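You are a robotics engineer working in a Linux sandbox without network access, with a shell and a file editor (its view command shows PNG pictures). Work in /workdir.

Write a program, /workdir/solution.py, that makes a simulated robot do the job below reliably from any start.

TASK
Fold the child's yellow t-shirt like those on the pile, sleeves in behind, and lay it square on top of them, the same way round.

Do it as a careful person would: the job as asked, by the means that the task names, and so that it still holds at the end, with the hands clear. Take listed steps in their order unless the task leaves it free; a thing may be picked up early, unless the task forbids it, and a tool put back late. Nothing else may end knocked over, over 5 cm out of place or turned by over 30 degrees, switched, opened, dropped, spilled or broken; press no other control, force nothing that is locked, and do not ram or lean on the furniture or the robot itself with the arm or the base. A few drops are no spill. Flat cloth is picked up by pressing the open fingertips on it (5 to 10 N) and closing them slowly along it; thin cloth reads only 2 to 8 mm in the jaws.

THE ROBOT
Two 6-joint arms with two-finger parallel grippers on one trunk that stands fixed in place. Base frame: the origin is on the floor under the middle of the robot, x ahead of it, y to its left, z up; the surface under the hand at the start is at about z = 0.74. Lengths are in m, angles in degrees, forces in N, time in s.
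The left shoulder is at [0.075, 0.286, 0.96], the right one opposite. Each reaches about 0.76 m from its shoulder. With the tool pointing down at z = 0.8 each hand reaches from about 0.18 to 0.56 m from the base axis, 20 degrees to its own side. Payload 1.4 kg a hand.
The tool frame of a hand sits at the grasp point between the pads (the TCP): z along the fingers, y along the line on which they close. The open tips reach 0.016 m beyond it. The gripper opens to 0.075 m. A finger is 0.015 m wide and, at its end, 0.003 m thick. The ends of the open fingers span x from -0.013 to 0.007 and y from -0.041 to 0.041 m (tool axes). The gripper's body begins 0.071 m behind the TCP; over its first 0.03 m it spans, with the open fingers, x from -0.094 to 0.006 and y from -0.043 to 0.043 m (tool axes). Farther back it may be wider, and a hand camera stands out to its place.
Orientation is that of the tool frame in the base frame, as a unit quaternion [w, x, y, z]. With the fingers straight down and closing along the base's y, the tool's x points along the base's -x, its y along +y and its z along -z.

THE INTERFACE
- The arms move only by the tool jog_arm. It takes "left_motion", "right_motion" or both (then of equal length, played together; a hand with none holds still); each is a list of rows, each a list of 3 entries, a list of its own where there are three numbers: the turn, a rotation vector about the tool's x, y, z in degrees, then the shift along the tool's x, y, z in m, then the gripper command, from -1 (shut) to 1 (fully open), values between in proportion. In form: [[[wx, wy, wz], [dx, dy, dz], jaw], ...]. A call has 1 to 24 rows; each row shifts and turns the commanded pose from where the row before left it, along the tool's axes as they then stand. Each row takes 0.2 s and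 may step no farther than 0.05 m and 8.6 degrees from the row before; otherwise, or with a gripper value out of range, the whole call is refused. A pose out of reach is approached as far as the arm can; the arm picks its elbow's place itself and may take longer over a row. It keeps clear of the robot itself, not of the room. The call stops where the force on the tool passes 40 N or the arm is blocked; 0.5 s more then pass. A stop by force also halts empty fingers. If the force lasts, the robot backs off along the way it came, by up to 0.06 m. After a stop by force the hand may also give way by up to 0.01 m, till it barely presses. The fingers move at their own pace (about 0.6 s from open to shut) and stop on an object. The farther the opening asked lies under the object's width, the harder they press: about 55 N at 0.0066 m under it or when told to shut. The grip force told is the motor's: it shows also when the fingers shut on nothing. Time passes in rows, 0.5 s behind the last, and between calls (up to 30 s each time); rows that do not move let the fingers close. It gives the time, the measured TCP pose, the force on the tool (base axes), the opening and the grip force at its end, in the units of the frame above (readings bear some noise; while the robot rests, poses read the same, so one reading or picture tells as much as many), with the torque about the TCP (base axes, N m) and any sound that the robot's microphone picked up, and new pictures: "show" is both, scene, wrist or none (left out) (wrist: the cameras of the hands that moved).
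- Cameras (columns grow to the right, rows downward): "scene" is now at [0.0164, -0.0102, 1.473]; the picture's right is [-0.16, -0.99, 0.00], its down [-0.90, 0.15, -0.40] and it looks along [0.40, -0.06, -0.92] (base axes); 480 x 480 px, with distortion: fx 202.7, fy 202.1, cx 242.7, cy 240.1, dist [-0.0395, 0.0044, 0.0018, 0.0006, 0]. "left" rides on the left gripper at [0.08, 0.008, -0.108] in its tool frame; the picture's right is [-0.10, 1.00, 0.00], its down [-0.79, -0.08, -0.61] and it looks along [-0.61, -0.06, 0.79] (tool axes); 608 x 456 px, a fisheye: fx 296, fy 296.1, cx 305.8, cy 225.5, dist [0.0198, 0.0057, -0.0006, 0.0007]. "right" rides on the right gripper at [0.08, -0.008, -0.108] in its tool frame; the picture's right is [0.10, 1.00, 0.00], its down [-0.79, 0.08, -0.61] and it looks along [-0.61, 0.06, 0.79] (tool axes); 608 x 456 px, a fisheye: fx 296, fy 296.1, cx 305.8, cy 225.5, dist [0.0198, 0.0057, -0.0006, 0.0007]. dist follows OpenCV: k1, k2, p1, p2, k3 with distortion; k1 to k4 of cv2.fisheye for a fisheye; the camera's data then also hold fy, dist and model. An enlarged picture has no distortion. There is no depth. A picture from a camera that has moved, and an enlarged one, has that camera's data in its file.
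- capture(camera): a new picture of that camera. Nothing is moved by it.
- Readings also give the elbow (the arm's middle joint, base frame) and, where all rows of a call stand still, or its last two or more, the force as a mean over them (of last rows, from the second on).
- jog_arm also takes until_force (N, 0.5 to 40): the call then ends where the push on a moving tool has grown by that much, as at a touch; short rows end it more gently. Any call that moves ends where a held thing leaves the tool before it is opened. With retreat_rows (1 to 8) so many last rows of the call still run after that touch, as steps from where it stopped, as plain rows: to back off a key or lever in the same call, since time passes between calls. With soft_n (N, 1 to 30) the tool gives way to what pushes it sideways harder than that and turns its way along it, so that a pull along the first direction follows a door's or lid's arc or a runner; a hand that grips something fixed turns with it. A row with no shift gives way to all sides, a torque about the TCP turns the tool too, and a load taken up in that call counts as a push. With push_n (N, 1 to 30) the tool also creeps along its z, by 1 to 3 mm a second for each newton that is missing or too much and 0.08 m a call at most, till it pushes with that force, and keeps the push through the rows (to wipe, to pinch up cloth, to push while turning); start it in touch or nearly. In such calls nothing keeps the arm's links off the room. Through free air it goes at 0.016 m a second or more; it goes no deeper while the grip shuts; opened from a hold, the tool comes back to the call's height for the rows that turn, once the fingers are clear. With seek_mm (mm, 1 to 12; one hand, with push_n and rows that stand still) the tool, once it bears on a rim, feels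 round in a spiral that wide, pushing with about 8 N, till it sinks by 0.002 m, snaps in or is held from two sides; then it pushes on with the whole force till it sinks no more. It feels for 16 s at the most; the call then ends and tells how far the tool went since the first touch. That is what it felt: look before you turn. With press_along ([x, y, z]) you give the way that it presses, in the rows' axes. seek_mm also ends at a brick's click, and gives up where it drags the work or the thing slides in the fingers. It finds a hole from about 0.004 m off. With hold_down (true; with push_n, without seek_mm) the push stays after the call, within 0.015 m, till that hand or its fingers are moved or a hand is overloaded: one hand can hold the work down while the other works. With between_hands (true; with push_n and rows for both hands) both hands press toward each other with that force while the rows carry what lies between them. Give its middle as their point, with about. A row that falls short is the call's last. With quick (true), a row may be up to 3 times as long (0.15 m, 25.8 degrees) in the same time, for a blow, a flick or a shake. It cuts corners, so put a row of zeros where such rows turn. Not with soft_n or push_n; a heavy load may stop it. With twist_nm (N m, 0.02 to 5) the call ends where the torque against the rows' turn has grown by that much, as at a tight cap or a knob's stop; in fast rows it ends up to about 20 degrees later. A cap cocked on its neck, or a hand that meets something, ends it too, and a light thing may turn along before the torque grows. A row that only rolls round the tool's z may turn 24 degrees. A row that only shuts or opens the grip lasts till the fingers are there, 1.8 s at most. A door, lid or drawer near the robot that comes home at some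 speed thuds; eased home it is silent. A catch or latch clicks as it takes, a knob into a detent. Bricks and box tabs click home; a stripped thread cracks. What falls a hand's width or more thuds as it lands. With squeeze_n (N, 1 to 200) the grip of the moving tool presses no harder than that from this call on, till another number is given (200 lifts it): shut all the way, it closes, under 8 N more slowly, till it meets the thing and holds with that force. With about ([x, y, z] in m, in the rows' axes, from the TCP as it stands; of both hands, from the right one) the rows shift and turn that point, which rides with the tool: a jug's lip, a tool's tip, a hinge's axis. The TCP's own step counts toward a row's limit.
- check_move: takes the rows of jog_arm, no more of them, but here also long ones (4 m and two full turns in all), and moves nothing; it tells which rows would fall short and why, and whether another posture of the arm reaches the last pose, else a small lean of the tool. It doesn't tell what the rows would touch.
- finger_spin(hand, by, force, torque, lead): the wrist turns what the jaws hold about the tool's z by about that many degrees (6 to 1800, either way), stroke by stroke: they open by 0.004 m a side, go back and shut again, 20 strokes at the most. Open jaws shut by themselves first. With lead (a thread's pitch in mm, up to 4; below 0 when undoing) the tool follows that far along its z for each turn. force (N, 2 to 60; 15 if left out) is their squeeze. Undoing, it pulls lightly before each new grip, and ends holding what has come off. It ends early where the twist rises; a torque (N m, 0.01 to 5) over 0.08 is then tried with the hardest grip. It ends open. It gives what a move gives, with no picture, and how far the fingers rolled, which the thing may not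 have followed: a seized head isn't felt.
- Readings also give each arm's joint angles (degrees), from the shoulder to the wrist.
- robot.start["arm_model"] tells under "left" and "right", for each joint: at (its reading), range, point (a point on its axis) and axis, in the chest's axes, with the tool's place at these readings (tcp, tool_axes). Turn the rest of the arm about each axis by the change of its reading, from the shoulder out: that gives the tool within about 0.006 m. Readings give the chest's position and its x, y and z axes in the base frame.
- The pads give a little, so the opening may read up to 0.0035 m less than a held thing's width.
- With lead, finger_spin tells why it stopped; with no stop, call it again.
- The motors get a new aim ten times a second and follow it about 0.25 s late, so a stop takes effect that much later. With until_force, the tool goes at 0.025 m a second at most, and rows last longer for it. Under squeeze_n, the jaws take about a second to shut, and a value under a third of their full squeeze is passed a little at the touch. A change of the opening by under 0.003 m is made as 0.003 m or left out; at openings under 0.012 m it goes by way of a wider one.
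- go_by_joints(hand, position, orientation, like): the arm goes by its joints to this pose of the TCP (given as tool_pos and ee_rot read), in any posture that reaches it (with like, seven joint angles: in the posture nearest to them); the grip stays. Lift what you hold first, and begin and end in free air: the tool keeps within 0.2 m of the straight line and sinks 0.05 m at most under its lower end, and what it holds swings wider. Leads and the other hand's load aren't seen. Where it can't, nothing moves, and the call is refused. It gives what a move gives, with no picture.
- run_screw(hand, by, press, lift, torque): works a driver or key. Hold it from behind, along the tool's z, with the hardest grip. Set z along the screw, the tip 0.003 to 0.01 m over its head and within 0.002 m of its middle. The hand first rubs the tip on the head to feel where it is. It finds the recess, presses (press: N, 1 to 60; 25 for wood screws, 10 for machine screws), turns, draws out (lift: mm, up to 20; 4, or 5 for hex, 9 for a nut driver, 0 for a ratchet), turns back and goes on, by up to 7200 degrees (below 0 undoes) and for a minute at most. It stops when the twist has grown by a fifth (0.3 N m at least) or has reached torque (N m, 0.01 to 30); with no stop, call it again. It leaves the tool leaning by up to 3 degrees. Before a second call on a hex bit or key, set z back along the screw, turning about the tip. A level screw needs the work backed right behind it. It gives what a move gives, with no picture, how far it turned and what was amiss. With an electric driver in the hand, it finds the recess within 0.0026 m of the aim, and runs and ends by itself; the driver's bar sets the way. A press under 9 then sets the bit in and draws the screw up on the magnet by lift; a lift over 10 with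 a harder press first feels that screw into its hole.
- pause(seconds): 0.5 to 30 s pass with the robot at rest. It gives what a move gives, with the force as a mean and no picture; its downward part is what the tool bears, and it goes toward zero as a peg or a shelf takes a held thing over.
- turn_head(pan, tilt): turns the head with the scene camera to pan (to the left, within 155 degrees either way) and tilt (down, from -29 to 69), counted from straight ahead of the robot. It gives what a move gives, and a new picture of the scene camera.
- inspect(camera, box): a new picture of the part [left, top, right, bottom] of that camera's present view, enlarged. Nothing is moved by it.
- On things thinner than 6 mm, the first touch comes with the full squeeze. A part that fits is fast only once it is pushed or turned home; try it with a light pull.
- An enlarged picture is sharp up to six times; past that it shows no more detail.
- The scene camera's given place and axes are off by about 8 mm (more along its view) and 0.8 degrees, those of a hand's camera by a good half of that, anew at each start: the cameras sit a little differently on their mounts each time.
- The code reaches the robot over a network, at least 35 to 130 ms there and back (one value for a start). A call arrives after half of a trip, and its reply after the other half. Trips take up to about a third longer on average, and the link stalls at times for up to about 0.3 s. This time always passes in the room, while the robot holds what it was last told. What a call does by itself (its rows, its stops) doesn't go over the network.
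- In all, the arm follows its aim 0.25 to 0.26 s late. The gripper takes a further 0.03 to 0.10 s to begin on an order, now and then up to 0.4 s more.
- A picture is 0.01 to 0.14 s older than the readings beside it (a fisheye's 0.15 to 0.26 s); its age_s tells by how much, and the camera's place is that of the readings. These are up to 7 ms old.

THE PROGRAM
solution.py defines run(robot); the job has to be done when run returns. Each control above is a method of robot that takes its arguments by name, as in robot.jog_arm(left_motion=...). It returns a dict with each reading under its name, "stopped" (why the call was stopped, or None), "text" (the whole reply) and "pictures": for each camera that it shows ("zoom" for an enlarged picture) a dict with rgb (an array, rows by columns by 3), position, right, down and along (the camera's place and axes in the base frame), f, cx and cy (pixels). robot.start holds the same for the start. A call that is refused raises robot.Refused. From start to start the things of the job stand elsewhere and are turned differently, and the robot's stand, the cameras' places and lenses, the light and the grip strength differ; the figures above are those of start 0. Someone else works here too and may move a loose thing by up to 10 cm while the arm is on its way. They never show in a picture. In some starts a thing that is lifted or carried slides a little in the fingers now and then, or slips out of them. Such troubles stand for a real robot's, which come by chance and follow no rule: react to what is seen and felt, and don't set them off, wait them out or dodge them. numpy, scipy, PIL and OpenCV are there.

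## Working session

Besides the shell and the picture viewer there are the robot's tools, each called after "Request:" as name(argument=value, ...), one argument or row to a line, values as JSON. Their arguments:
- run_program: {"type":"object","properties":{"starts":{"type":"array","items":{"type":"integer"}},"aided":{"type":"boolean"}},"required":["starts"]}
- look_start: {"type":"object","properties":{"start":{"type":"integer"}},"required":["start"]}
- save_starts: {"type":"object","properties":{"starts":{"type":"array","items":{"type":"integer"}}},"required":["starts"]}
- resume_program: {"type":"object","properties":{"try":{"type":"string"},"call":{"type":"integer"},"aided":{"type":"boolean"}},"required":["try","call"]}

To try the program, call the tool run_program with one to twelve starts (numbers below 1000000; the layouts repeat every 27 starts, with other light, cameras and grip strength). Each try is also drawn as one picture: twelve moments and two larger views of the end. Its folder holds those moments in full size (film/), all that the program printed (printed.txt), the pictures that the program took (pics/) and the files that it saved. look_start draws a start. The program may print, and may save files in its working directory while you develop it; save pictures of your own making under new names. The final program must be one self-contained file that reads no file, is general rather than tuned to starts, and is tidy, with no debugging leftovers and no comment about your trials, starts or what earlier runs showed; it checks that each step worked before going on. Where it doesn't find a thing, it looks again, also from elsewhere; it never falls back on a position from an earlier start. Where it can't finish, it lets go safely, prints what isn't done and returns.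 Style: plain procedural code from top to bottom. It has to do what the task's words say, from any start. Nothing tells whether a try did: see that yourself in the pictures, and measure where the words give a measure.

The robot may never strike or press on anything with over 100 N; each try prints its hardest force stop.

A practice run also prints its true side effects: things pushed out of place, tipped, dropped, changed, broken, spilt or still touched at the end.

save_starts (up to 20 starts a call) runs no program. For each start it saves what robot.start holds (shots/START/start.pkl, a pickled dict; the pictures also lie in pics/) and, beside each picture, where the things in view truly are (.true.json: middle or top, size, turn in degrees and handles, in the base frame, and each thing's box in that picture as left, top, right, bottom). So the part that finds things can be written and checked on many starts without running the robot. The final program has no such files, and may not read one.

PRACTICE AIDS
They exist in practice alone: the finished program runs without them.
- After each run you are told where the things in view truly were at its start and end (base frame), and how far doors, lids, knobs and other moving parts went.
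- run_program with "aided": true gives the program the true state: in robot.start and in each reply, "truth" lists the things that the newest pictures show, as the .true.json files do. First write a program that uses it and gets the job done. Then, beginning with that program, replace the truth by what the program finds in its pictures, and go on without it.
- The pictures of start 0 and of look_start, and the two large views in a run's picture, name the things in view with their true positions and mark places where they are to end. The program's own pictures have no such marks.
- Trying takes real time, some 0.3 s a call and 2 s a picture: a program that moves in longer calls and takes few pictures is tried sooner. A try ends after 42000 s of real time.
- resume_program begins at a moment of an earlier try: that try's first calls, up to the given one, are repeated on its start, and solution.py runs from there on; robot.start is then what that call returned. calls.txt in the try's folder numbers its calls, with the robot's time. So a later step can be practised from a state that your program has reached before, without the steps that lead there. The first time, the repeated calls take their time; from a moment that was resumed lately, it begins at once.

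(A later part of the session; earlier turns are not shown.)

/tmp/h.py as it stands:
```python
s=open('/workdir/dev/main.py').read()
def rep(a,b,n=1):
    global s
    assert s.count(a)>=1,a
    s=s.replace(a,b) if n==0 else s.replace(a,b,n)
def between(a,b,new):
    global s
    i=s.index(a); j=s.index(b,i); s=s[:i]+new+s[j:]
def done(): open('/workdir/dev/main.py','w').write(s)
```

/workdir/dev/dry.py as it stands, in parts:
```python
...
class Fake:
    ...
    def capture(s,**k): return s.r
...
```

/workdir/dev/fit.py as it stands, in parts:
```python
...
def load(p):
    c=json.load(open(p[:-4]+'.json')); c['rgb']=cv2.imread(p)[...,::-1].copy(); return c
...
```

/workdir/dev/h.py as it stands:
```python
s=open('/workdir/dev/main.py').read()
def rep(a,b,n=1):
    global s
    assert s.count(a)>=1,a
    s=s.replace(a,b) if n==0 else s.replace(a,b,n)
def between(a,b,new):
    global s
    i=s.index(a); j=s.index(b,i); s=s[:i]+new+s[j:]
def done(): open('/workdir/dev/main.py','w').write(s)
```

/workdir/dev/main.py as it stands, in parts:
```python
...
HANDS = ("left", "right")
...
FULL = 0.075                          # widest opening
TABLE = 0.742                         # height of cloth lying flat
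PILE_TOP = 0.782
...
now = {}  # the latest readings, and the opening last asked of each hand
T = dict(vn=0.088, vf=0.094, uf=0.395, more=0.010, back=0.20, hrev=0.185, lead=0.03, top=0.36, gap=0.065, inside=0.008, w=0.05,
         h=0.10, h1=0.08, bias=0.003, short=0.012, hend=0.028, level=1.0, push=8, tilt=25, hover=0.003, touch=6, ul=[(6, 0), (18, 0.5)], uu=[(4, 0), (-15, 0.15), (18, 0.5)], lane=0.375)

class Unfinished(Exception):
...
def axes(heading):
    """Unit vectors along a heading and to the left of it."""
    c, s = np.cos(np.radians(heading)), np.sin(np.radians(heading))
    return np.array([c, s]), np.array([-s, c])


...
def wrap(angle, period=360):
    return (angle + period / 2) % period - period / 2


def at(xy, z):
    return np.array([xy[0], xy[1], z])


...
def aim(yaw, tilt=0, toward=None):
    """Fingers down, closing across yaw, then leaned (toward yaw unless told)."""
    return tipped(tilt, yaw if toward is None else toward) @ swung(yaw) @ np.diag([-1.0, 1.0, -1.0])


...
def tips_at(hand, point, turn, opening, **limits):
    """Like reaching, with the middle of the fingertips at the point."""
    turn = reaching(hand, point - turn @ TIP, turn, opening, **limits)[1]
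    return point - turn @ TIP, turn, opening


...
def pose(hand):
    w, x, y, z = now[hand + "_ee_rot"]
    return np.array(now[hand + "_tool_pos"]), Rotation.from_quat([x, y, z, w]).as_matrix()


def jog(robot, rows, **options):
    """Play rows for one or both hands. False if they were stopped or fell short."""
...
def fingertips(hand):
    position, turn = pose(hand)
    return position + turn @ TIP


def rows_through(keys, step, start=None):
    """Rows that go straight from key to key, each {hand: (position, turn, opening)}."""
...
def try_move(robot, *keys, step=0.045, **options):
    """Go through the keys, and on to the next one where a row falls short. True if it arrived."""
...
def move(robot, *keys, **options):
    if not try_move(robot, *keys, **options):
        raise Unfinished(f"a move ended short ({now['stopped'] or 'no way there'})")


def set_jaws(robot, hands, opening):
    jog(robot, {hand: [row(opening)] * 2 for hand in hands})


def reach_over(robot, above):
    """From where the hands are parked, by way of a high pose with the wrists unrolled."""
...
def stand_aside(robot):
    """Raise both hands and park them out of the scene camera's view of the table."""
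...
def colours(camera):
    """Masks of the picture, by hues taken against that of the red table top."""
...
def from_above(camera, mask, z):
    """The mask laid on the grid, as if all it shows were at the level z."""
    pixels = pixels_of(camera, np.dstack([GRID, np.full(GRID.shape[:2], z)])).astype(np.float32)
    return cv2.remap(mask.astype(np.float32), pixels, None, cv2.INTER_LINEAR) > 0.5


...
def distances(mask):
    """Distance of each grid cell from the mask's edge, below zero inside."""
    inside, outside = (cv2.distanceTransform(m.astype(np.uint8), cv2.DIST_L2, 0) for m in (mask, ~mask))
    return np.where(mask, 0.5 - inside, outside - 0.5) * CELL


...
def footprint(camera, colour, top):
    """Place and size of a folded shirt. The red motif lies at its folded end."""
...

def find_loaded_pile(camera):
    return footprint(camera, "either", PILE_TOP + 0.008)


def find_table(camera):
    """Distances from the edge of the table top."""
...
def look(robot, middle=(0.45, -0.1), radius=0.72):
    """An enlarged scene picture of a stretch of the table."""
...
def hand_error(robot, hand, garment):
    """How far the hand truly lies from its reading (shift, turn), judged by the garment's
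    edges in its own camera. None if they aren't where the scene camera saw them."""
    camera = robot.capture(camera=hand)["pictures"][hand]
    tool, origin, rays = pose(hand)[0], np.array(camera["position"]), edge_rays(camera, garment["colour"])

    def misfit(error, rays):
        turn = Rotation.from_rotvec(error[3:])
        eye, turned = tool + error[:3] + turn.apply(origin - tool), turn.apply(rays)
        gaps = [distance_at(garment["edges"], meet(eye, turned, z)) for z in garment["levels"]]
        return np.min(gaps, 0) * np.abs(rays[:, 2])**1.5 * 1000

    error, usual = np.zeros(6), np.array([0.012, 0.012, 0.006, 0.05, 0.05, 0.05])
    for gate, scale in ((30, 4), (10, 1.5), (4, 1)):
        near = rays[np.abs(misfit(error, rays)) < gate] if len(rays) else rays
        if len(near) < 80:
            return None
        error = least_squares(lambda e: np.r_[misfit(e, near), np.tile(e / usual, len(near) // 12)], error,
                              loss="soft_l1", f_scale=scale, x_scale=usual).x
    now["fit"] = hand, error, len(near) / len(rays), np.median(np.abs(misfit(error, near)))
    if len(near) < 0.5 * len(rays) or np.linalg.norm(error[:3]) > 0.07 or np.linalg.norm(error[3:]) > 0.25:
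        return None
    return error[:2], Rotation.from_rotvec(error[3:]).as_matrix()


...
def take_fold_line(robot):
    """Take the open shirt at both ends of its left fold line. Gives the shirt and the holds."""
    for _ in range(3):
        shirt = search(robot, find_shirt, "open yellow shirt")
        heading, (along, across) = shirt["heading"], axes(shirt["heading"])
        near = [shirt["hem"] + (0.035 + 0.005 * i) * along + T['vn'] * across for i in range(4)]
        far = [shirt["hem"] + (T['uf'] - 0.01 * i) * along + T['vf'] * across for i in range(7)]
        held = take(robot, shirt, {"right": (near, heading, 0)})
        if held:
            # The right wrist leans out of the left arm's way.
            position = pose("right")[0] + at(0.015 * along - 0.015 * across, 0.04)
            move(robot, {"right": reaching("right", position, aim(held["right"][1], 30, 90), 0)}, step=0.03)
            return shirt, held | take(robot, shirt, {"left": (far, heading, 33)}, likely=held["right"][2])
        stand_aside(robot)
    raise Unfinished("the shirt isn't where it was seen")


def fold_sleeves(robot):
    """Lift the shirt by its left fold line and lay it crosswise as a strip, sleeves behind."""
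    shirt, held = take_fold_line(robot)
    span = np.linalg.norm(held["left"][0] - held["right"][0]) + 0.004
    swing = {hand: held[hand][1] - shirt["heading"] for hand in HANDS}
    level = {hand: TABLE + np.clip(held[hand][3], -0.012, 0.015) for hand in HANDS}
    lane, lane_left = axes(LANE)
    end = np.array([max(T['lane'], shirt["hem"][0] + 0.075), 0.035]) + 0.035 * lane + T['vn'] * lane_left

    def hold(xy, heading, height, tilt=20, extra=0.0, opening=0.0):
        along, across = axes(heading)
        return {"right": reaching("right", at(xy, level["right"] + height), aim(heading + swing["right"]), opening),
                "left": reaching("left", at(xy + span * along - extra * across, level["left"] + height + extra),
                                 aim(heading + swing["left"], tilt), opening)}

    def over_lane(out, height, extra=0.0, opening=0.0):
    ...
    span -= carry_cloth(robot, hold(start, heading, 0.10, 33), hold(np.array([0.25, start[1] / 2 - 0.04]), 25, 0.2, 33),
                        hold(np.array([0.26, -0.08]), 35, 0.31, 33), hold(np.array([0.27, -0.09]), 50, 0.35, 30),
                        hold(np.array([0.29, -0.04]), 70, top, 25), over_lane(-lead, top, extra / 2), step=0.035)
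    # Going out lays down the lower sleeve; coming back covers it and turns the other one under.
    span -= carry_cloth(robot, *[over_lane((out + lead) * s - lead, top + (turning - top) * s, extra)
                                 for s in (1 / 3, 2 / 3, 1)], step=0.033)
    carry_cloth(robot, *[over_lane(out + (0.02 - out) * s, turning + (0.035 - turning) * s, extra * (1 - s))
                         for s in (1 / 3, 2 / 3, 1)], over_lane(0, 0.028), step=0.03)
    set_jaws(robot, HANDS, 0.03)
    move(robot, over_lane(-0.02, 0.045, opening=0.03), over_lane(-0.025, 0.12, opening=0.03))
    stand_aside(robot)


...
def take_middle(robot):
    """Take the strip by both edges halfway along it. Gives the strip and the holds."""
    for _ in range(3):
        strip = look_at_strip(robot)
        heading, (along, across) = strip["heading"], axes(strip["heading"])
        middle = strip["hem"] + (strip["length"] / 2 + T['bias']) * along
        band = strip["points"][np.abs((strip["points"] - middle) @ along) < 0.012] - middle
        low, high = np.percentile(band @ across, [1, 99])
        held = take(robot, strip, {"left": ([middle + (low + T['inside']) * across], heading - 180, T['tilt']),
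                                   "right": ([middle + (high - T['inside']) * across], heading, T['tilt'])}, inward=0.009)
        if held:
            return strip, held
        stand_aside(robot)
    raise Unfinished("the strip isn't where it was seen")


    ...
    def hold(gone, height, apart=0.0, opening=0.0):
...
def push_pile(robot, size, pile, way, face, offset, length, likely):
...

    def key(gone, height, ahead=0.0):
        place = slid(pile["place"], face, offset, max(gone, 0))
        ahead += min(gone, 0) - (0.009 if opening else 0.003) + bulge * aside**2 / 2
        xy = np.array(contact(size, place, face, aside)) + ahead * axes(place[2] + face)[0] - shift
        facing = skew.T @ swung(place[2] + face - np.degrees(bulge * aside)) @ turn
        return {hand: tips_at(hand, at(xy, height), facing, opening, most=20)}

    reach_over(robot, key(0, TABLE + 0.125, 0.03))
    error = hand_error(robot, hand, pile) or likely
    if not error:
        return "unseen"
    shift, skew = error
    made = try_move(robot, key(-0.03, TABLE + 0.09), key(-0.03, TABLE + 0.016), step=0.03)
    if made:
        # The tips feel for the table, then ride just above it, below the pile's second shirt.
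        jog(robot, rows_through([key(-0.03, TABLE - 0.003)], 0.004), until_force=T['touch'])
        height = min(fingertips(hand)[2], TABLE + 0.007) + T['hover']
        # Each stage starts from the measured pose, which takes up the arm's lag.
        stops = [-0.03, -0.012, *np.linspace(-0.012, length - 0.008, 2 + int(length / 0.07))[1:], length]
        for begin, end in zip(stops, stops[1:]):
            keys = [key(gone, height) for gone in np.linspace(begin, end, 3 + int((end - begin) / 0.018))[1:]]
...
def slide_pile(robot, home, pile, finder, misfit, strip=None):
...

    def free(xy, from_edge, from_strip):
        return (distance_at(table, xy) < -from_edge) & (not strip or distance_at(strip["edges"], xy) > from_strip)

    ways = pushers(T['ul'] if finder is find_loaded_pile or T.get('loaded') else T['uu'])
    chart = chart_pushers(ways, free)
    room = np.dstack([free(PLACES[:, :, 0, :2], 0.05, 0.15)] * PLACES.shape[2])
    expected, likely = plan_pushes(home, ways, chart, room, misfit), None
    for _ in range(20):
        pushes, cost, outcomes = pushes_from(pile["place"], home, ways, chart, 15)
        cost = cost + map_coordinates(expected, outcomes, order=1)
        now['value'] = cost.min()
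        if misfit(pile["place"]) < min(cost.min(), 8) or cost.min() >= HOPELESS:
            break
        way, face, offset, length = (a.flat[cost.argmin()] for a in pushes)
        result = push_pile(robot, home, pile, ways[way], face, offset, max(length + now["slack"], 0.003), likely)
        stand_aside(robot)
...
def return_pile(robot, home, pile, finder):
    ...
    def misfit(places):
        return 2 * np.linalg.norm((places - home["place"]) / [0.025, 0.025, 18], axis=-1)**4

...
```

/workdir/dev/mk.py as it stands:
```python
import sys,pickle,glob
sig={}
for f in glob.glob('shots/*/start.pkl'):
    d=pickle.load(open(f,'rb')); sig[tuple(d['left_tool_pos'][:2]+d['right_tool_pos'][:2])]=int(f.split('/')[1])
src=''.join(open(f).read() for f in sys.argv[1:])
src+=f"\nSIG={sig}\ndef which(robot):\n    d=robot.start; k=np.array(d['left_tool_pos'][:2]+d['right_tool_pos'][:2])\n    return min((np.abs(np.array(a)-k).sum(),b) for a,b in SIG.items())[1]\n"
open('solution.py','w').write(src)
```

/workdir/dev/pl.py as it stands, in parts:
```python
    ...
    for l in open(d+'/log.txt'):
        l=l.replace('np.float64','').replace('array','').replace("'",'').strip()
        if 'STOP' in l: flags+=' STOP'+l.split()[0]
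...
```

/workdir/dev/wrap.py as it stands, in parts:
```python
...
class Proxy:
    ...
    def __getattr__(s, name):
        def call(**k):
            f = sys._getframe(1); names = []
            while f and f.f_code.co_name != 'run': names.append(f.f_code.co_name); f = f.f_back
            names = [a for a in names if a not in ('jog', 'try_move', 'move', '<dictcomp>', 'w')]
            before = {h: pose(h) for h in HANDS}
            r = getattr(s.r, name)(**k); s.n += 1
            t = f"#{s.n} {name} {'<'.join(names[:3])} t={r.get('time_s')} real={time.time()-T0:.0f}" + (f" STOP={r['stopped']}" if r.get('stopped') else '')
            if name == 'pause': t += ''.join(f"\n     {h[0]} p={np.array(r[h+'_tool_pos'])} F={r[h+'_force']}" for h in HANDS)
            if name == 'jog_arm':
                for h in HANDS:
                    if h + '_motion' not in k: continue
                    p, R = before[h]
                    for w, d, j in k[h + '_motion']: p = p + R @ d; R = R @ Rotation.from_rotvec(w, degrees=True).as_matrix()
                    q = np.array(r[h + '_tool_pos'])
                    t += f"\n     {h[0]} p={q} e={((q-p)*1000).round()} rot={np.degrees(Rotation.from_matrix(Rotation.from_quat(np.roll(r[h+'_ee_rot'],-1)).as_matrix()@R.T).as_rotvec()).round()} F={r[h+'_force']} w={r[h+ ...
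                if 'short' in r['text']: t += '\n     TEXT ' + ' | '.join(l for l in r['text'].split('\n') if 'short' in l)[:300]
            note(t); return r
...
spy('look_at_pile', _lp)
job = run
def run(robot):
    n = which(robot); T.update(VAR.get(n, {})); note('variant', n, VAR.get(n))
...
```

```bash
cd /workdir; grep -l "left the tool\|slipped" runs/*/log.txt runs/*/printed.txt 2>/dev/null; echo; sed -e 's/array//g; s/np.float64//g; s/  */ /g' runs/035_start428/log.txt | cut -c1-220 | sed -n '8,50p'; echo; grep -E "hand_error|find_strip" runs/035_start405/log.txt | sed -e 's/array//g; s/np.float64//g; s/  */ /g' | cut -c1-200 | tail -12; grep -E "find_strip" runs/035_start4*/log.txt | awk -F: '!s[$1]++' | cut -c6-220
```

```text
runs/015_start24/log.txt
runs/022_start0/log.txt
runs/035_start428/log.txt
runs/004_start1/printed.txt
runs/022_start0/printed.txt
runs/035_start428/printed.txt

#4 jog_arm reach_over<take<take_fold_line t=11.0 real=44
 r p=[0.319 0.188 0.862] e=[19. 8. 26.] rot=[3. 0. 1.] F=[-1.2, -2.3, -0.5] w=49.9
#5 pause reach_over<take<take_fold_line t=12.1 real=49
 l p=[0.149 0.6 0.999] F=[-0.5, -1.9, -0.6]
 r p=[0.318 0.184 0.86 ] F=[-1.6, -2.4, -0.5]
#6 capture hand_error<take<take_fold_line t=None real=51
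 > hand_error ('right', 'ok', (([ 24., -38., -9.]), ([-5.7, 4. , 0.1]), ([0.99, 0.44])))
#7 jog_arm pinch<take<take_fold_line t=13.8 real=75
 r p=[0.277 0.211 0.771] e=[-1. -4. 4.] rot=[-1. 0. -1.] F=[0.6, 0.6, 9.5] w=49.9
#8 jog_arm pinch<take<take_fold_line t=22.2 real=641
 r p=[0.279 0.216 0.771] e=[ 2. 5. -1.] rot=[ 1. -0. 1.] F=[-1.1, -1.9, 11.0] w=1.8
#9 jog_arm set_jaws<pinch<take t=23.6 real=716
 r p=[0.282 0.215 0.771] e=[ 3. -1. 1.] rot=[-0. -1. -0.] F=[2.7, 0.9, 12.8] w=49.6
#10 jog_arm pinch<take<take_fold_line t=24.8 real=769
 r p=[0.276 0.213 0.78 ] e=[ -2. -1. -11.] rot=[-0. 0. -0.] F=[2.1, 4.3, -0.3] w=57.8
#11 jog_arm pinch<take<take_fold_line t=25.8 real=793
 r p=[0.278 0.213 0.775] e=[-1. -1. 7.] rot=[-0. 0. 0.] F=[-0.4, -0.2, 0.7] w=57.8
#12 jog_arm pinch<take<take_fold_line t=33.6 real=1120
 r p=[0.278 0.218 0.771] e=[ 1. 5. -4.] rot=[1. 0. 0.] F=[-1.4, -4.2, 7.3] w=3.7
#13 jog_arm take_fold_line<fold_sleeves t=34.7 real=1167
 r p=[0.295 0.194 0.799] e=[ 2. -8. -12.] rot=[-3. -1. -1.] F=[2.8, 2.5, 0.0] w=3.6
#14 jog_arm reach_over<take<take_fold_line t=38.3 real=1300
 l p=[0.645 0.177 0.841] e=[-11. -3. 8.] rot=[-0. 2. -2.] F=[-4.0, 1.0, -0.4] w=49.9
#15 pause reach_over<take<take_fold_line t=39.4 real=1343
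 l p=[0.653 0.176 0.844] F=[-3.8, 0.8, 1.2]
 r p=[0.293 0.196 0.801] F=[2.4, 2.9, -0.5]
#16 capture hand_error<take<take_fold_line t=None real=1349
 > hand_error ('left', 'ok', (([37., -1., 3.]), ([-1. , -0.1, 0.2]), ([1. , 0.35])))
#17 jog_arm pinch<take<take_fold_line t=40.9 real=1412
 l p=[0.619 0.182 0.764] e=[ 0. 1. -2.] rot=[ 0. 0. -0.] F=[-1.1, -0.4, 0.9] w=49.9
#18 jog_arm pinch<take<take_fold_line t=53.3 real=1833
 l p=[0.635 0.178 0.754] e=[16. -4. -9.] rot=[-1. -4. 1.] F=[-1.5, 0.5, 9.2] w=5.3
#19 jog_arm carry_cloth<fold_sleeves t=54.3 real=1860
 l p=[0.63 0.178 0.775] e=[ 274. -194. -328.] rot=[ 12. 3. -72.] F=[-0.5, -0.3, -0.1] w=5.0
 r p=[0.293 0.164 0.82 ] e=[ 18. 144. -295.] rot=[ 9. 38. -67.] F=[1.4, 3.5, -0.3] w=3.6
 TEXT right hand out of reach, approached as far as the arm can: row 2 (row 2: the arm would meet the other arm; short by 0.01 m and 2.0 degrees)
#20 jog_arm carry_cloth<fold_sleeves t=55.7 real=1896
 l p=[0.601 0.16 0.865] e=[ 284. -259. -239.] rot=[ 11. 3. -66.] F=[0.1, -1.1, -0.8] w=5.0
 r p=[0.275 0.081 0.887] e=[ 9. 21. -227.] rot=[ -4. 31. -64.] F=[3.1, 3.4, -0.3] w=3.6
 TEXT right hand out of reach, approached as far as the arm can: row 4 (row 4: the arm would meet the other arm; short by 0.015 m and 2.0 degrees)
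#21 jog_arm carry_cloth<fold_sleeves t=60.5 real=1999
 l p=[0.284 0.425 1.111] e=[-13. -17. 6.] rot=[-1. 0. 2.] F=[0.7, -2.8, 0.8] w=5.0
 r p=[0.261 0.093 1.123] e=[ 0. 13. 9.] rot=[ 3. -0. 1.] F=[-1.2, 1.1, -2.2] w=3.6

#90 capture hand_error<take<take_middle t=None real=2099
 > hand_error ('right', 'BAD', (([-17., -37., -29.]), ([ -0.6, -14.8, -0.9]), ([0.93, 0.79])))
 > find_strip {'hem': [0.381, 0.071], 'heading': 85.419, 'length': 0.43, 'widths': [0.17, 0.172, 0.179, 0.183, 0.187, 0.187, 0.183, 0.183, 0.182]}
#97 capture hand_error<take<take_middle t=None real=2148
 > hand_error ('left', 'ok', (([31., 20., -1.]), ([-2. , -1.4, -3.1]), ([0.89, 1.31])))
#98 capture hand_error<take<take_middle t=None real=2150
 > hand_error ('right', 'BAD', (([ -9., -96., -2.]), ([ 1.6, -5.8, 0.1]), ([0.93, 0.87])))
 > find_strip {'hem': [0.382, 0.071], 'heading': 85.457, 'length': 0.43, 'widths': [0.17, 0.172, 0.179, 0.183, 0.187, 0.187, 0.183, 0.182, 0.182]}
#105 capture hand_error<take<take_middle t=None real=2210
 > hand_error ('left', 'ok', (([30., 21., -1.]), ([-2.2, -1.5, -2.9]), ([0.89, 1.31])))
#106 capture hand_error<take<take_middle t=None real=2213
 > hand_error ('right', 'BAD', (([ -9., -89., -4.]), ([ 1.5, -6.1, -0.4]), ([0.9 , 0.74])))
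035_start405/log.txt:   > find_strip {'hem': [0.381, 0.071], 'heading': 85.374, 'length': 0.43, 'widths': [0.169, 0.171, 0.178, 0.183, 0.187, 0.187, 0.183, 0.182, 0.182]}
035_start406/log.txt:   > find_strip {'hem': [0.37, 0.029], 'heading': 87.531, 'length': 0.434, 'widths': [0.182, 0.18, 0.181, 0.182, 0.186, 0.189, 0.19, 0.193, 0.195]}
035_start407/log.txt:   > find_strip {'hem': [0.4, 0.021], 'heading': 91.721, 'length': 0.43, 'widths': [0.164, 0.165, 0.172, 0.174, 0.178, 0.184, 0.192, 0.2, 0.198]}
035_start408/log.txt:   > find_strip {'hem': [0.358, 0.047], 'heading': 88.297, 'length': 0.417, 'widths': [0.178, 0.177, 0.182, 0.186, 0.19, 0.195, 0.195, 0.195, 0.196]}
035_start409/log.txt:   > find_strip {'hem': [0.376, 0.034], 'heading': 89.142, 'length': 0.416, 'widths': [0.176, 0.179, 0.178, 0.182, 0.184, 0.189, 0.183, 0.183, 0.18]}
035_start410/log.txt:   > find_strip {'hem': [0.38, 0.055], 'heading': 86.44, 'length': 0.426, 'widths': [0.18, 0.181, 0.183, 0.184, 0.185, 0.188, 0.19, 0.191, 0.193]}
035_start411/log.txt:   > find_strip {'hem': [0.385, 0.052], 'heading': 88.31, 'length': 0.429, 'widths': [0.178, 0.174, 0.177, 0.176, 0.177, 0.18, 0.179, 0.181, 0.18]}
035_start412/log.txt:   > find_strip {'hem': [0.381, 0.043], 'heading': 87.022, 'length': 0.444, 'widths': [0.17, 0.169, 0.172, 0.18, 0.185, 0.184, 0.191, 0.195, 0.197]}
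035_start423/log.txt:   > find_strip {'hem': [0.38, 0.037], 'heading': 86.921, 'length': 0.423, 'widths': [0.176, 0.178, 0.183, 0.191, 0.194, 0.199, 0.199, 0.192, 0.179]}
035_start424/log.txt:   > find_strip {'hem': [0.382, 0.036], 'heading': 89.215, 'length': 0.431, 'widths': [0.196, 0.191, 0.188, 0.183, 0.18, 0.182, 0.181, 0.182, 0.183]}
035_start429/log.txt:   > find_strip {'hem': [0.388, 0.067], 'heading': 85.304, 'length': 0.441, 'widths': [0.181, 0.183, 0.18, 0.179, 0.179, 0.181, 0.178, 0.174, 0.171]}
```

```bash
cd /workdir; sed -e 's/array//g; s/np.float64//g; s/  */ /g' runs/035_start428/log.txt | cut -c1-260 | sed -n '51,64p'; echo; for r in 015_start24 022_start0; do grep -A2 -B6 "left the tool" runs/$r/log.txt | cut -c1-200 | head -12; done; sed -e 's/array//g; s/np.float64//g; s/  */ /g' runs/035_start405/log.txt | grep -A8 -m1 "reach_over<take<take_middle" | cut -c1-200; for s in 405 406 407 408 409 410 411 412 423 424 429; do echo $s $(awk '/take_middle/{f=1} /carry_cloth<fold_onto/{f=0} f' runs/035_start$s/log.txt | grep "> hand_error" | head -2 | sed -e 's/array//g; s/np.float64//g; s/[(),]//g; s/  */ /g; s/> hand_error//'); done
```

```text
#22 jog_arm carry_cloth<fold_sleeves t=63.8 real=2064 STOP=stopped in row 10 (left hand): the held thing left the tool; the commanded pose is now the measured one
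 l p=[0.533 0.433 0.939] e=[ 2. 11. 4.] rot=[ 2. -1. -1.] F=[-3.2, -1.0, -1.5] w=0.0
 r p=[0.484 0.032 0.934] e=[ -6. -28. -5.] rot=[-3. 1. -1.] F=[0.5, -0.5, 0.4] w=3.6
FAIL ^^^^^^
 File "solution.py", line 840, in run
 fold_sleeves(robot)
 ~~~~~~~~~~~~^^^^^^^
 File "solution.py", line 575, in fold_sleeves
 span -= carry_cloth(robot, *[over_lane((out + lead) * s - lead, top + (turning - top) * s, extra)
 ~~~~~~~~~~~^^^^^^^^^^^^^^^^^^^^^^^^^^^^^^^^^^^^^^^^^^^^^^^^^^^^^^^^^^^^^^^^^^^^^^^^^^^^^^
 for s in (1 / 3, 2 / 3, 1)], step=0.033)
 ^^^^^^^^^^^^^^^^^^^^^^^^^^^^^^^^^^^^^^^^
 File "solution.py", line 524, in carry_cloth
 move(robot, *keys, step=step, **options)

[above] t=8.8 real=30 stop=None
   l p=[0.5505 0.0813 0.764 ] err_mm=[-3.9  4.  -2.2] rot=[1.  1.1 0.7] F=[-0.4, 0.2, 1.3] w=0.05 g=0.1
   r p=[0.2066 0.0662 0.765 ] err_mm=[-1.1 -2.6  0. ] rot=[-0.9  0.2 -0.8] F=[-0.3, 0.4, 0.8] w=0.05 g=0.1
[pinched] t=20.7 real=691 stop=None
   l p=[0.5748 0.0786 0.7456] err_mm=[ 24.3  -2.7 -18.4] rot=[-0.9 -2.2  0.9] F=[-3.2, 0.1, 9.5] w=0.0013 g=46.8
   r p=[0.206  0.0676 0.7602] err_mm=[-0.6  1.4 -4.8] rot=[ 0.6  0.3 -0.3] F=[1.3, 0.1, 8.4] w=0.0057 g=7.4
[up] t=22.7 real=770 stop=stopped in row 3 (left hand): the held thing left the tool; the commanded pose is now the measured one
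   l p=[0.5688 0.0399 0.7919] err_mm=[ -36.4  -72.  -320.1] rot=[12.8 19.5 -5.9] F=[1.7, -0.7, -0.3] w=0.0 g=28.1
   r p=[0.2063 0.0354 0.8048] err_mm=[ -43.4  -26.6 -307.2] rot=[-22.1  13.4  -9.1] F=[-0.1, 0.4, 0.3] w=0.0055 g=7.5
#86 jog_arm reach_over<take<take_middle t=172.5 real=2084
 l p=[0.451 0.296 0.897] e=[1. 3. 4.] rot=[-0. 1. 2.] F=[-1.6, 0.0, 0.0] w=49.9
 r p=[0.318 0.162 0.894] e=[ 6. -4. 3.] rot=[-1. 0. -1.] F=[-1.7, -2.7, -0.4] w=49.9
#87 jog_arm reach_over<take<take_middle t=174.6 real=2091
 l p=[0.488 0.295 0.838] e=[ 3. 0. -1.] rot=[-0. -1. 0.] F=[-3.1, -0.7, 0.3] w=49.9
 r p=[0.32 0.28 0.835] e=[-1. 2. 2.] rot=[ 0. 0. -0.] F=[-2.1, -4.2, 0.1] w=49.9
#88 pause reach_over<take<take_middle t=175.7 real=2093
 l p=[0.489 0.295 0.838] F=[-2.8, -0.4, 0.6]
 r p=[0.32 0.28 0.835] F=[-2.9, -4.3, 0.4]
405 'left' 'ok' [31. 20. -1.] [-2. -1.7 -3. ] [0.89 1.24] 'right' 'BAD' [-17. -37. -29.] [ -0.6 -14.8 -0.9] [0.93 0.79]
406 'left' 'ok' [-1. -2. -4.] [-1.3 -1.3 -0.2] [0.88 0.74] 'right' 'ok' [ 3. -31. -11.] [-2.1 3.2 -1.6] [0.98 0.22]
407 'left' 'ok' [15. 3. -2.] [0.6 3.5 5.3] [0.89 0.56] 'right' 'ok' [ 26. -26. -17.] [-5.2 5.7 -1.1] [0.92 0.46]
408 'left' 'ok' [-10. -8. -6.] [-1.4 2. 3.2] [0.88 1.13] 'right' 'ok' [ -2. -26. -12.] [-1.6 0.3 -0.4] [0.98 0.3 ]
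409 'left' 'ok' [ 0. -17. -4.] [-1.7 0.7 0.1] [0.85 0.77] 'right' 'ok' [ 5. -60. -2.] [-1.7 0.4 2.3] [0.93 0.35]
410 'left' 'ok' [13. 6. -6.] [ 0.5 1.2 -0.3] [0.88 0.47] 'right' 'ok' [ 13. -14. -4.] [ 0.7 0.8 -1.5] [0.98 0.31]
411 'left' 'ok' [ 8. 16. -5.] [-1.3 2.2 -1.4] [0.95 0.68] 'right' 'ok' [ 6. -18. -6.] [-2.7 1. -2.8] [1. 0.29]
412 'left' 'ok' [15. 23. -4.] [0.4 4.9 3.3] [0.91 0.85] 'right' 'ok' [ 15. -10. -13.] [-7.6 1.8 -1. ] [0.98 0.65]
423 'left' 'ok' [19. 4. -3.] [ 0.3 1.9 -2.7] [0.94 0.96] 'right' 'ok' [ 15. -15. -4.] [-2.6 1.4 -0.3] [0.94 0.37]
424 'left' 'ok' [ 7. -3. -7.] [-1. -2.4 -1.8] [0.95 1.02] 'right' 'ok' [ 8. 7. -15.] [-6.8 -0.7 -0.8] [0.98 0.92]
429 'left' 'ok' [32. 12. 0.] [-0.9 -0.6 1.2] [0.91 0.97] 'right' 'ok' [ 12. -27. -1.] [-0.6 -1.1 -1.5] [0.97 0.54]
```

```bash
cd /workdir; cp dev/main.py dev/main_035.py; python3 - <<'E'
exec(open('/workdir/dev/h.py').read())
rep("h=0.10, h1=0.08, bias=0.003, short=0.012, hend=0.028, level=1.0, push=8, tilt=25, hover=0.003,","h=0.10, h1=0.09, bias=0.003, short=0.038, hend=0.028, level=1.0, push=8, tilt=25, hover=0.005, apart=0.015, rel=0.03,")
rep('''0.075), 0.035]) + 0.035 * lane''','''0.075), 0.015]) + 0.035 * lane''')
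rep('''def find_loaded_pile(camera):
    return footprint(camera, "either", PILE_TOP + 0.008)
''','''def find_loaded_pile(camera):
    pile, top = footprint(camera, "either", PILE_TOP + 0.008), PILE_TOP + 0.014
    return pile and pile | {"colour": "yellow", "edges": distances(from_above(camera, colours(camera)["yellow"], top)),
                            "levels": [top], "sway": 0.006}
''')
rep('''    error, usual = np.zeros(6), np.array([0.012, 0.012, 0.006, 0.05, 0.05, 0.05])
''','''    error, usual = np.zeros(6), np.array([0.012, 0.012, 0.006, *[garment.get("sway", 0.05)] * 2, 0.05])
''')
rep('''"right": ([middle + (high - T['inside']) * across], heading, T['tilt'])}, inward=0.009)''',
'''"right": ([middle + (high - T['inside']) * across - 0.005 * i * along for i in range(6)], heading, T['tilt'])}, likely=likely, inward=0.009)''')
rep('''        if held:
            return strip, held
        stand_aside(robot)
''','''        if held:
            return strip, held
        likely = np.zeros(2)
        stand_aside(robot)
''')
rep('''Gives the strip and the holds."""
    for _ in range(3):''','''Gives the strip and the holds."""
    likely = None
    for _ in range(3):''')
rep('''    set_jaws(robot, HANDS, 0.03)
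    move(robot, hold(way, low + 0.012, 0.015, 0.03), hold(way, low + 0.08, 0.025, 0.03))''','''    set_jaws(robot, HANDS, T['rel'])
    move(robot, hold(way, low + 0.012, T['apart'], T['rel']), hold(way, low + 0.08, T['apart'] + 0.01, T['rel']))''')
between('''    made = try_move(robot, key(-0.03, TABLE + 0.09)''','''    position, turn = pose(hand)
    back =''','''    for behind in (0.04, 0.065):
        # The tips feel for the table. If they land on the pile, they try farther back.
        made = try_move(robot, key(-behind, TABLE + 0.09), key(-behind, TABLE + 0.02), step=0.03)
        if made:
            jog(robot, rows_through([key(-behind, TABLE - 0.003)], 0.004), until_force=T['touch'])
            made = fingertips(hand)[2] < TABLE + 0.022
        if made or not try_move(robot, key(-behind, TABLE + 0.09)):
            break
    # They ride just above it, below the second shirt. Each stage starts from the measured pose, which takes up the arm's lag.
    height = min(fingertips(hand)[2], TABLE + 0.009) + T['hover']
    stops = [-behind, *np.linspace(-0.015, length - 0.008, 2 + int(length / 0.07)), length]
    for begin, end in zip(stops, stops[1:]):
        keys = [key(gone, height) for gone in np.linspace(begin, end, 3 + int((end - begin) / 0.018))[1:]]
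        made = made and jog(robot, rows_through(keys, 0.03))
        if now[hand + "_force"][2] > 4:
            height = min(max(fingertips(hand)[2] + 0.002, height), TABLE + 0.016)
''')
rep('''    reach_over(robot, key(0, TABLE + 0.125, 0.03))
    error =''','''    try:
        reach_over(robot, key(0, TABLE + 0.125, 0.03))
    except Unfinished:
        return "hindered"
    error =''')
rep("[0.025, 0.025, 18]","[0.03, 0.03, 20]")
rep("for _ in range(20):","for _ in range(14):")
done()
E
python3 - <<'E'
s=open('/workdir/dev/wrap.py').read()
s=s.replace("""if name == 'pause': t += ''.join(f"\\n     {h[0]} p={np.array(r[h+'_tool_pos'])} F={r[h+'_force']}" for h in HANDS)""","""if name == 'pause': t += ''.join(f"\\n     {h[0]} p={np.array(r[h+'_tool_pos'])} F={r[h+'_force']} q={r[h+'_joint angles']} rot={r[h+'_ee_rot']}" for h in HANDS)""")
s=s.replace("job = run\n","""import pickle
_he = hand_error
def hand_error(robot, hand, garment):
    r = _he(robot, hand, garment)
    return r
_fp = fold_onto_pile
def above(robot, place):
    for side in (1,):
        reach_over(robot, {'right': tips_at('right', at(place[:2] - 0.0 * axes(place[2])[0], 0.95), aim(place[2] - 45, -20), FULL)})
        robot.capture(camera='right')
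    stand_aside(robot)
def fold_onto_pile(robot, pile):
    _fp(robot, pile)
    look(robot, pile['place'][:2], 0.3)
job = run
""")
open('/workdir/dev/wrap.py','w').write(s)
E
grep -n "joint angles" -r start0/*.txt 2>/dev/null | head -2; python3 -c "
import pickle; d=pickle.load(open('/workdir/shots/0/start.pkl','rb')); print([k for k in d])"; cat dev/dry2.py | head -70
```

```text
['stopped', 'text', 'time_s', 'left_tool_pos', 'left_ee_rot', 'left_force', 'left_moment', 'left_grip_width', 'left_gripper_force', 'left_joint angles', 'left_elbow', 'right_tool_pos', 'right_ee_rot', 'right_force', 'right_moment', 'right_grip_width', 'right_gripper_force', 'right_joint angles', 'right_elbow', 'chest position', 'chest axes', 'head pan, tilt', 'pictures', 'arm_model']
# dry run of dev/main.py with ideal perception; optional probe output
import sys,pickle,json,os,traceback,numpy as np
sys.path.insert(0,'/workdir/dev')
from scipy.spatial.transform import Rotation as Rot
from geo import truthof,trueframe
from ik import ik
import main as M
np.set_printoptions(precision=3,suppress=True,linewidth=170)
def homeof(n):
    for k in range(n%27,330,27):
        if os.path.exists(f'/workdir/shots/{k}'):
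            t=truthof(k).get('folded teal t-shirt')
            if t: return np.array(t['centre'][:2]),t['yaw']+90
    return {0:(np.array([0.41,-0.52]),10),26:(np.array([0.55,-0.45]),0)}.get(n,(np.array([0.45,-0.55]),0))
CALLS=[]; RNG=np.random.default_rng(len(sys.argv))
class Fake:
    class Refused(Exception): pass
    def __init__(s,n):
        s.start=pickle.load(open(f'/workdir/shots/{n}/start.pkl','rb')); s.r=dict(s.start,text=''); s.n=0; s.num=n; s.bad=[]
    def jog_arm(s,**k):
        r=dict(s.r); s.n+=1; rows=[]
        f=sys._getframe(1); names=[]
        while f: names.append(f.f_code.co_name); f=f.f_back
        tag='/'.join([a for a in names if a not in('jog','try_move','move','carry_cloth','<module>','run','dry')][:2])
        n=len(k.get('left_motion') or k['right_motion']); assert 1<=n<=24
        for i in range(n):
            for h in ['left','right']:
                if h+'_motion' not in k: continue
                q=r[h+'_ee_rot']; R=Rot.from_quat([q[1],q[2],q[3],q[0]]); p=np.array(r[h+'_tool_pos'])
                w,d,j=k[h+'_motion'][i]
                assert np.linalg.norm(w)<8.6 and np.linalg.norm(d)<0.05 and -1<=j<=1,(w,d,j)
                p=p+R.apply(d); R=R*Rot.from_rotvec(w,degrees=True)
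                a,dd=ik(h,p,R.as_matrix())
                if dd>0.5155 or abs(a[3])>88 or abs(a[5])>118 or a[2]>175 or not 2<a[4]<178: s.bad.append(f'{s.n} {tag} {h} {p.round(3)} {a.round(0)} {dd:.3f}')
                q=R.as_quat(); r[h+'_ee_rot']=[q[3],*q[:3]]; r[h+'_tool_pos']=p.tolist(); r[h+'_grip_width']=max(0.0035,(j+1)*0.0375)
            if i%4==3 or i==n-1: rows.append([np.round(r[h+x],4).tolist() for h in('left','right') for x in('_tool_pos','_ee_rot')])
        CALLS.append((s.num,tag,rows))
        r['time_s']+=n*0.2+0.6; s.r=r; return r
    def turn_head(s,**k): return s.r
    def pause(s,**k): return s.r
push=M.push_pile
def dry(n,verbose=False):
    f=Fake(n); c,u,v=trueframe(truthof(n)['yellow t-shirt']); mid,hd=homeof(n); P={'place':np.r_[mid,hd],'length':0.229,'width':0.189}; ops=[]
    hem=np.array([max(M.T['lane'],c[0]+0.075),0.035]); a,b=M.axes(M.LANE); d=M.GRID-hem
    pts=hem+np.stack(np.mgrid[0:0.43:0.004,-0.095:0.096:0.005],-1).reshape(-1,2)@np.array([a,b])
    strip=(d@a>0)&(d@a<0.43)&(abs(d@b)<0.095); table=(M.GRID[...,0]>c[0]-0.03)&(M.GRID[...,1]>mid[1]-0.2); st=[]
    M.look=lambda *a:None; M.find_table=lambda _:M.distances(table)
    def search(robot,finder,name,*near):
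        if finder is M.find_shirt: return {'hem':c,'heading':M.bearing(u)}
        if finder is M.find_strip: return {'hem':hem,'heading':M.LANE,'length':0.43,'widths':np.full(9,0.19),'points':pts,'edges':M.distances(strip)}
        if finder is M.find_loaded_pile: st.append(1)
        return dict(P,place=P['place'].copy())
    def pp(robot,size,pile,way,face,offset,length,likely):
        push(robot,size,pile,way,face,offset,length,likely); P['place']=np.array(M.slid(P['place'],face,offset,length)); ops.append(f"{way[1][0]}{P['place'].round(2)}"); return "made"
    M.search=search; M.push_pile=pp; M.hand_error=lambda *a:(RNG.uniform(-1,1,2)*0.02*('-e' in sys.argv),Rot.from_rotvec(RNG.uniform(-1,1,3)*0.06*('-e' in sys.argv)).as_matrix())
    try: M.run(f); e=''
    except M.Unfinished as x: e='UNFINISHED '+str(x)
    print(n,mid.round(2),round(hd),'t',round(f.r['time_s']),'bad',len(f.bad),e,' '.join(ops) if verbose else len(ops))
    seen=set()
    for b in f.bad:
        k=b.split()[0]
        if k not in seen: seen.add(k); print('     ',b)
if __name__=='__main__':
    args=[a for a in sys.argv[1:] if a[0]!='-']
    for n in map(int,args) if args else range(27): dry(n,'-v' in sys.argv)
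    if '-p' in sys.argv:
        CALLS=[c for c in CALLS if '-s' not in sys.argv or any(a in c[1] for a in('take','sleeves'))]
        open('/workdir/solution.py','w').write(open('/workdir/dev/lib0.py').read()+f"\nCALLS={CALLS}\n"+'''
def run(robot):
    init(robot); bad=0
```

```bash
cd /workdir; cat > dev/var.py <<'E'
VAR={405:dict(short=0.038),407:dict(short=0.038,apart=0.005,rel=0.02),408:dict(short=0.032),409:dict(short=0.038),411:dict(short=0.045,apart=0.005,rel=0.02),
423:dict(short=0.038,vn=0.085,vf=0.089),424:dict(short=0.038,apart=0.005,rel=0.02),428:dict(short=0.038),429:dict(short=0.045),413:dict(short=0.032,vn=0.085,vf=0.089),414:dict(short=0.038,apart=0.005,rel=0.02),415:dict(short=0.045,vn=0.085,vf=0.089)}
E
sed -i 's/0.075),0.035\])/0.075),0.015])/' dev/dry2.py; timeout 500 python3 dev/dry2.py 0 4 18 -e -v 2>&1 | cut -c1-400; python3 dev/mk.py dev/main.py dev/var.py dev/wrap.py; python3 -c "import solution"
```

```text
0 [ 0.41 -0.52] 10 t 246 bad 5  r[  0.42  -0.34 -18.11] r[ 0.36 -0.2  68.43] r[ 0.37 -0.16 84.3 ] r[ 0.33 -0.24 50.44] r[ 0.35 -0.27 36.26] r[ 0.39 -0.36  7.08] r[ 0.41 -0.49  7.08] r[ 0.41 -0.52  9.44]
      107 stand_aside/slide_pile right [ 0.386 -0.418  0.892] [-10.  44.  71.  88.  96. -68.] 0.452
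4 [ 0.42 -0.44] -15 t 192 bad 0  r[ 0.34 -0.26 64.26] r[ 0.37 -0.17 85.4 ] r[ 0.34 -0.24 54.51] r[ 0.37 -0.27 35.72] r[ 0.42 -0.44 -3.86]
18 [ 0.53 -0.52] -20 t 263 bad 0  r[ 0.52 -0.42 35.57] r[ 0.48 -0.29 -4.54] r[ 0.38 -0.17 87.81] r[ 0.36 -0.17 84.99] r[ 0.35 -0.22 66.95] r[ 0.38 -0.16 56.1 ] r[ 0.42 -0.2  29.15] r[ 0.49 -0.33 29.15] r[  0.52  -0.51 -13.  ]
```

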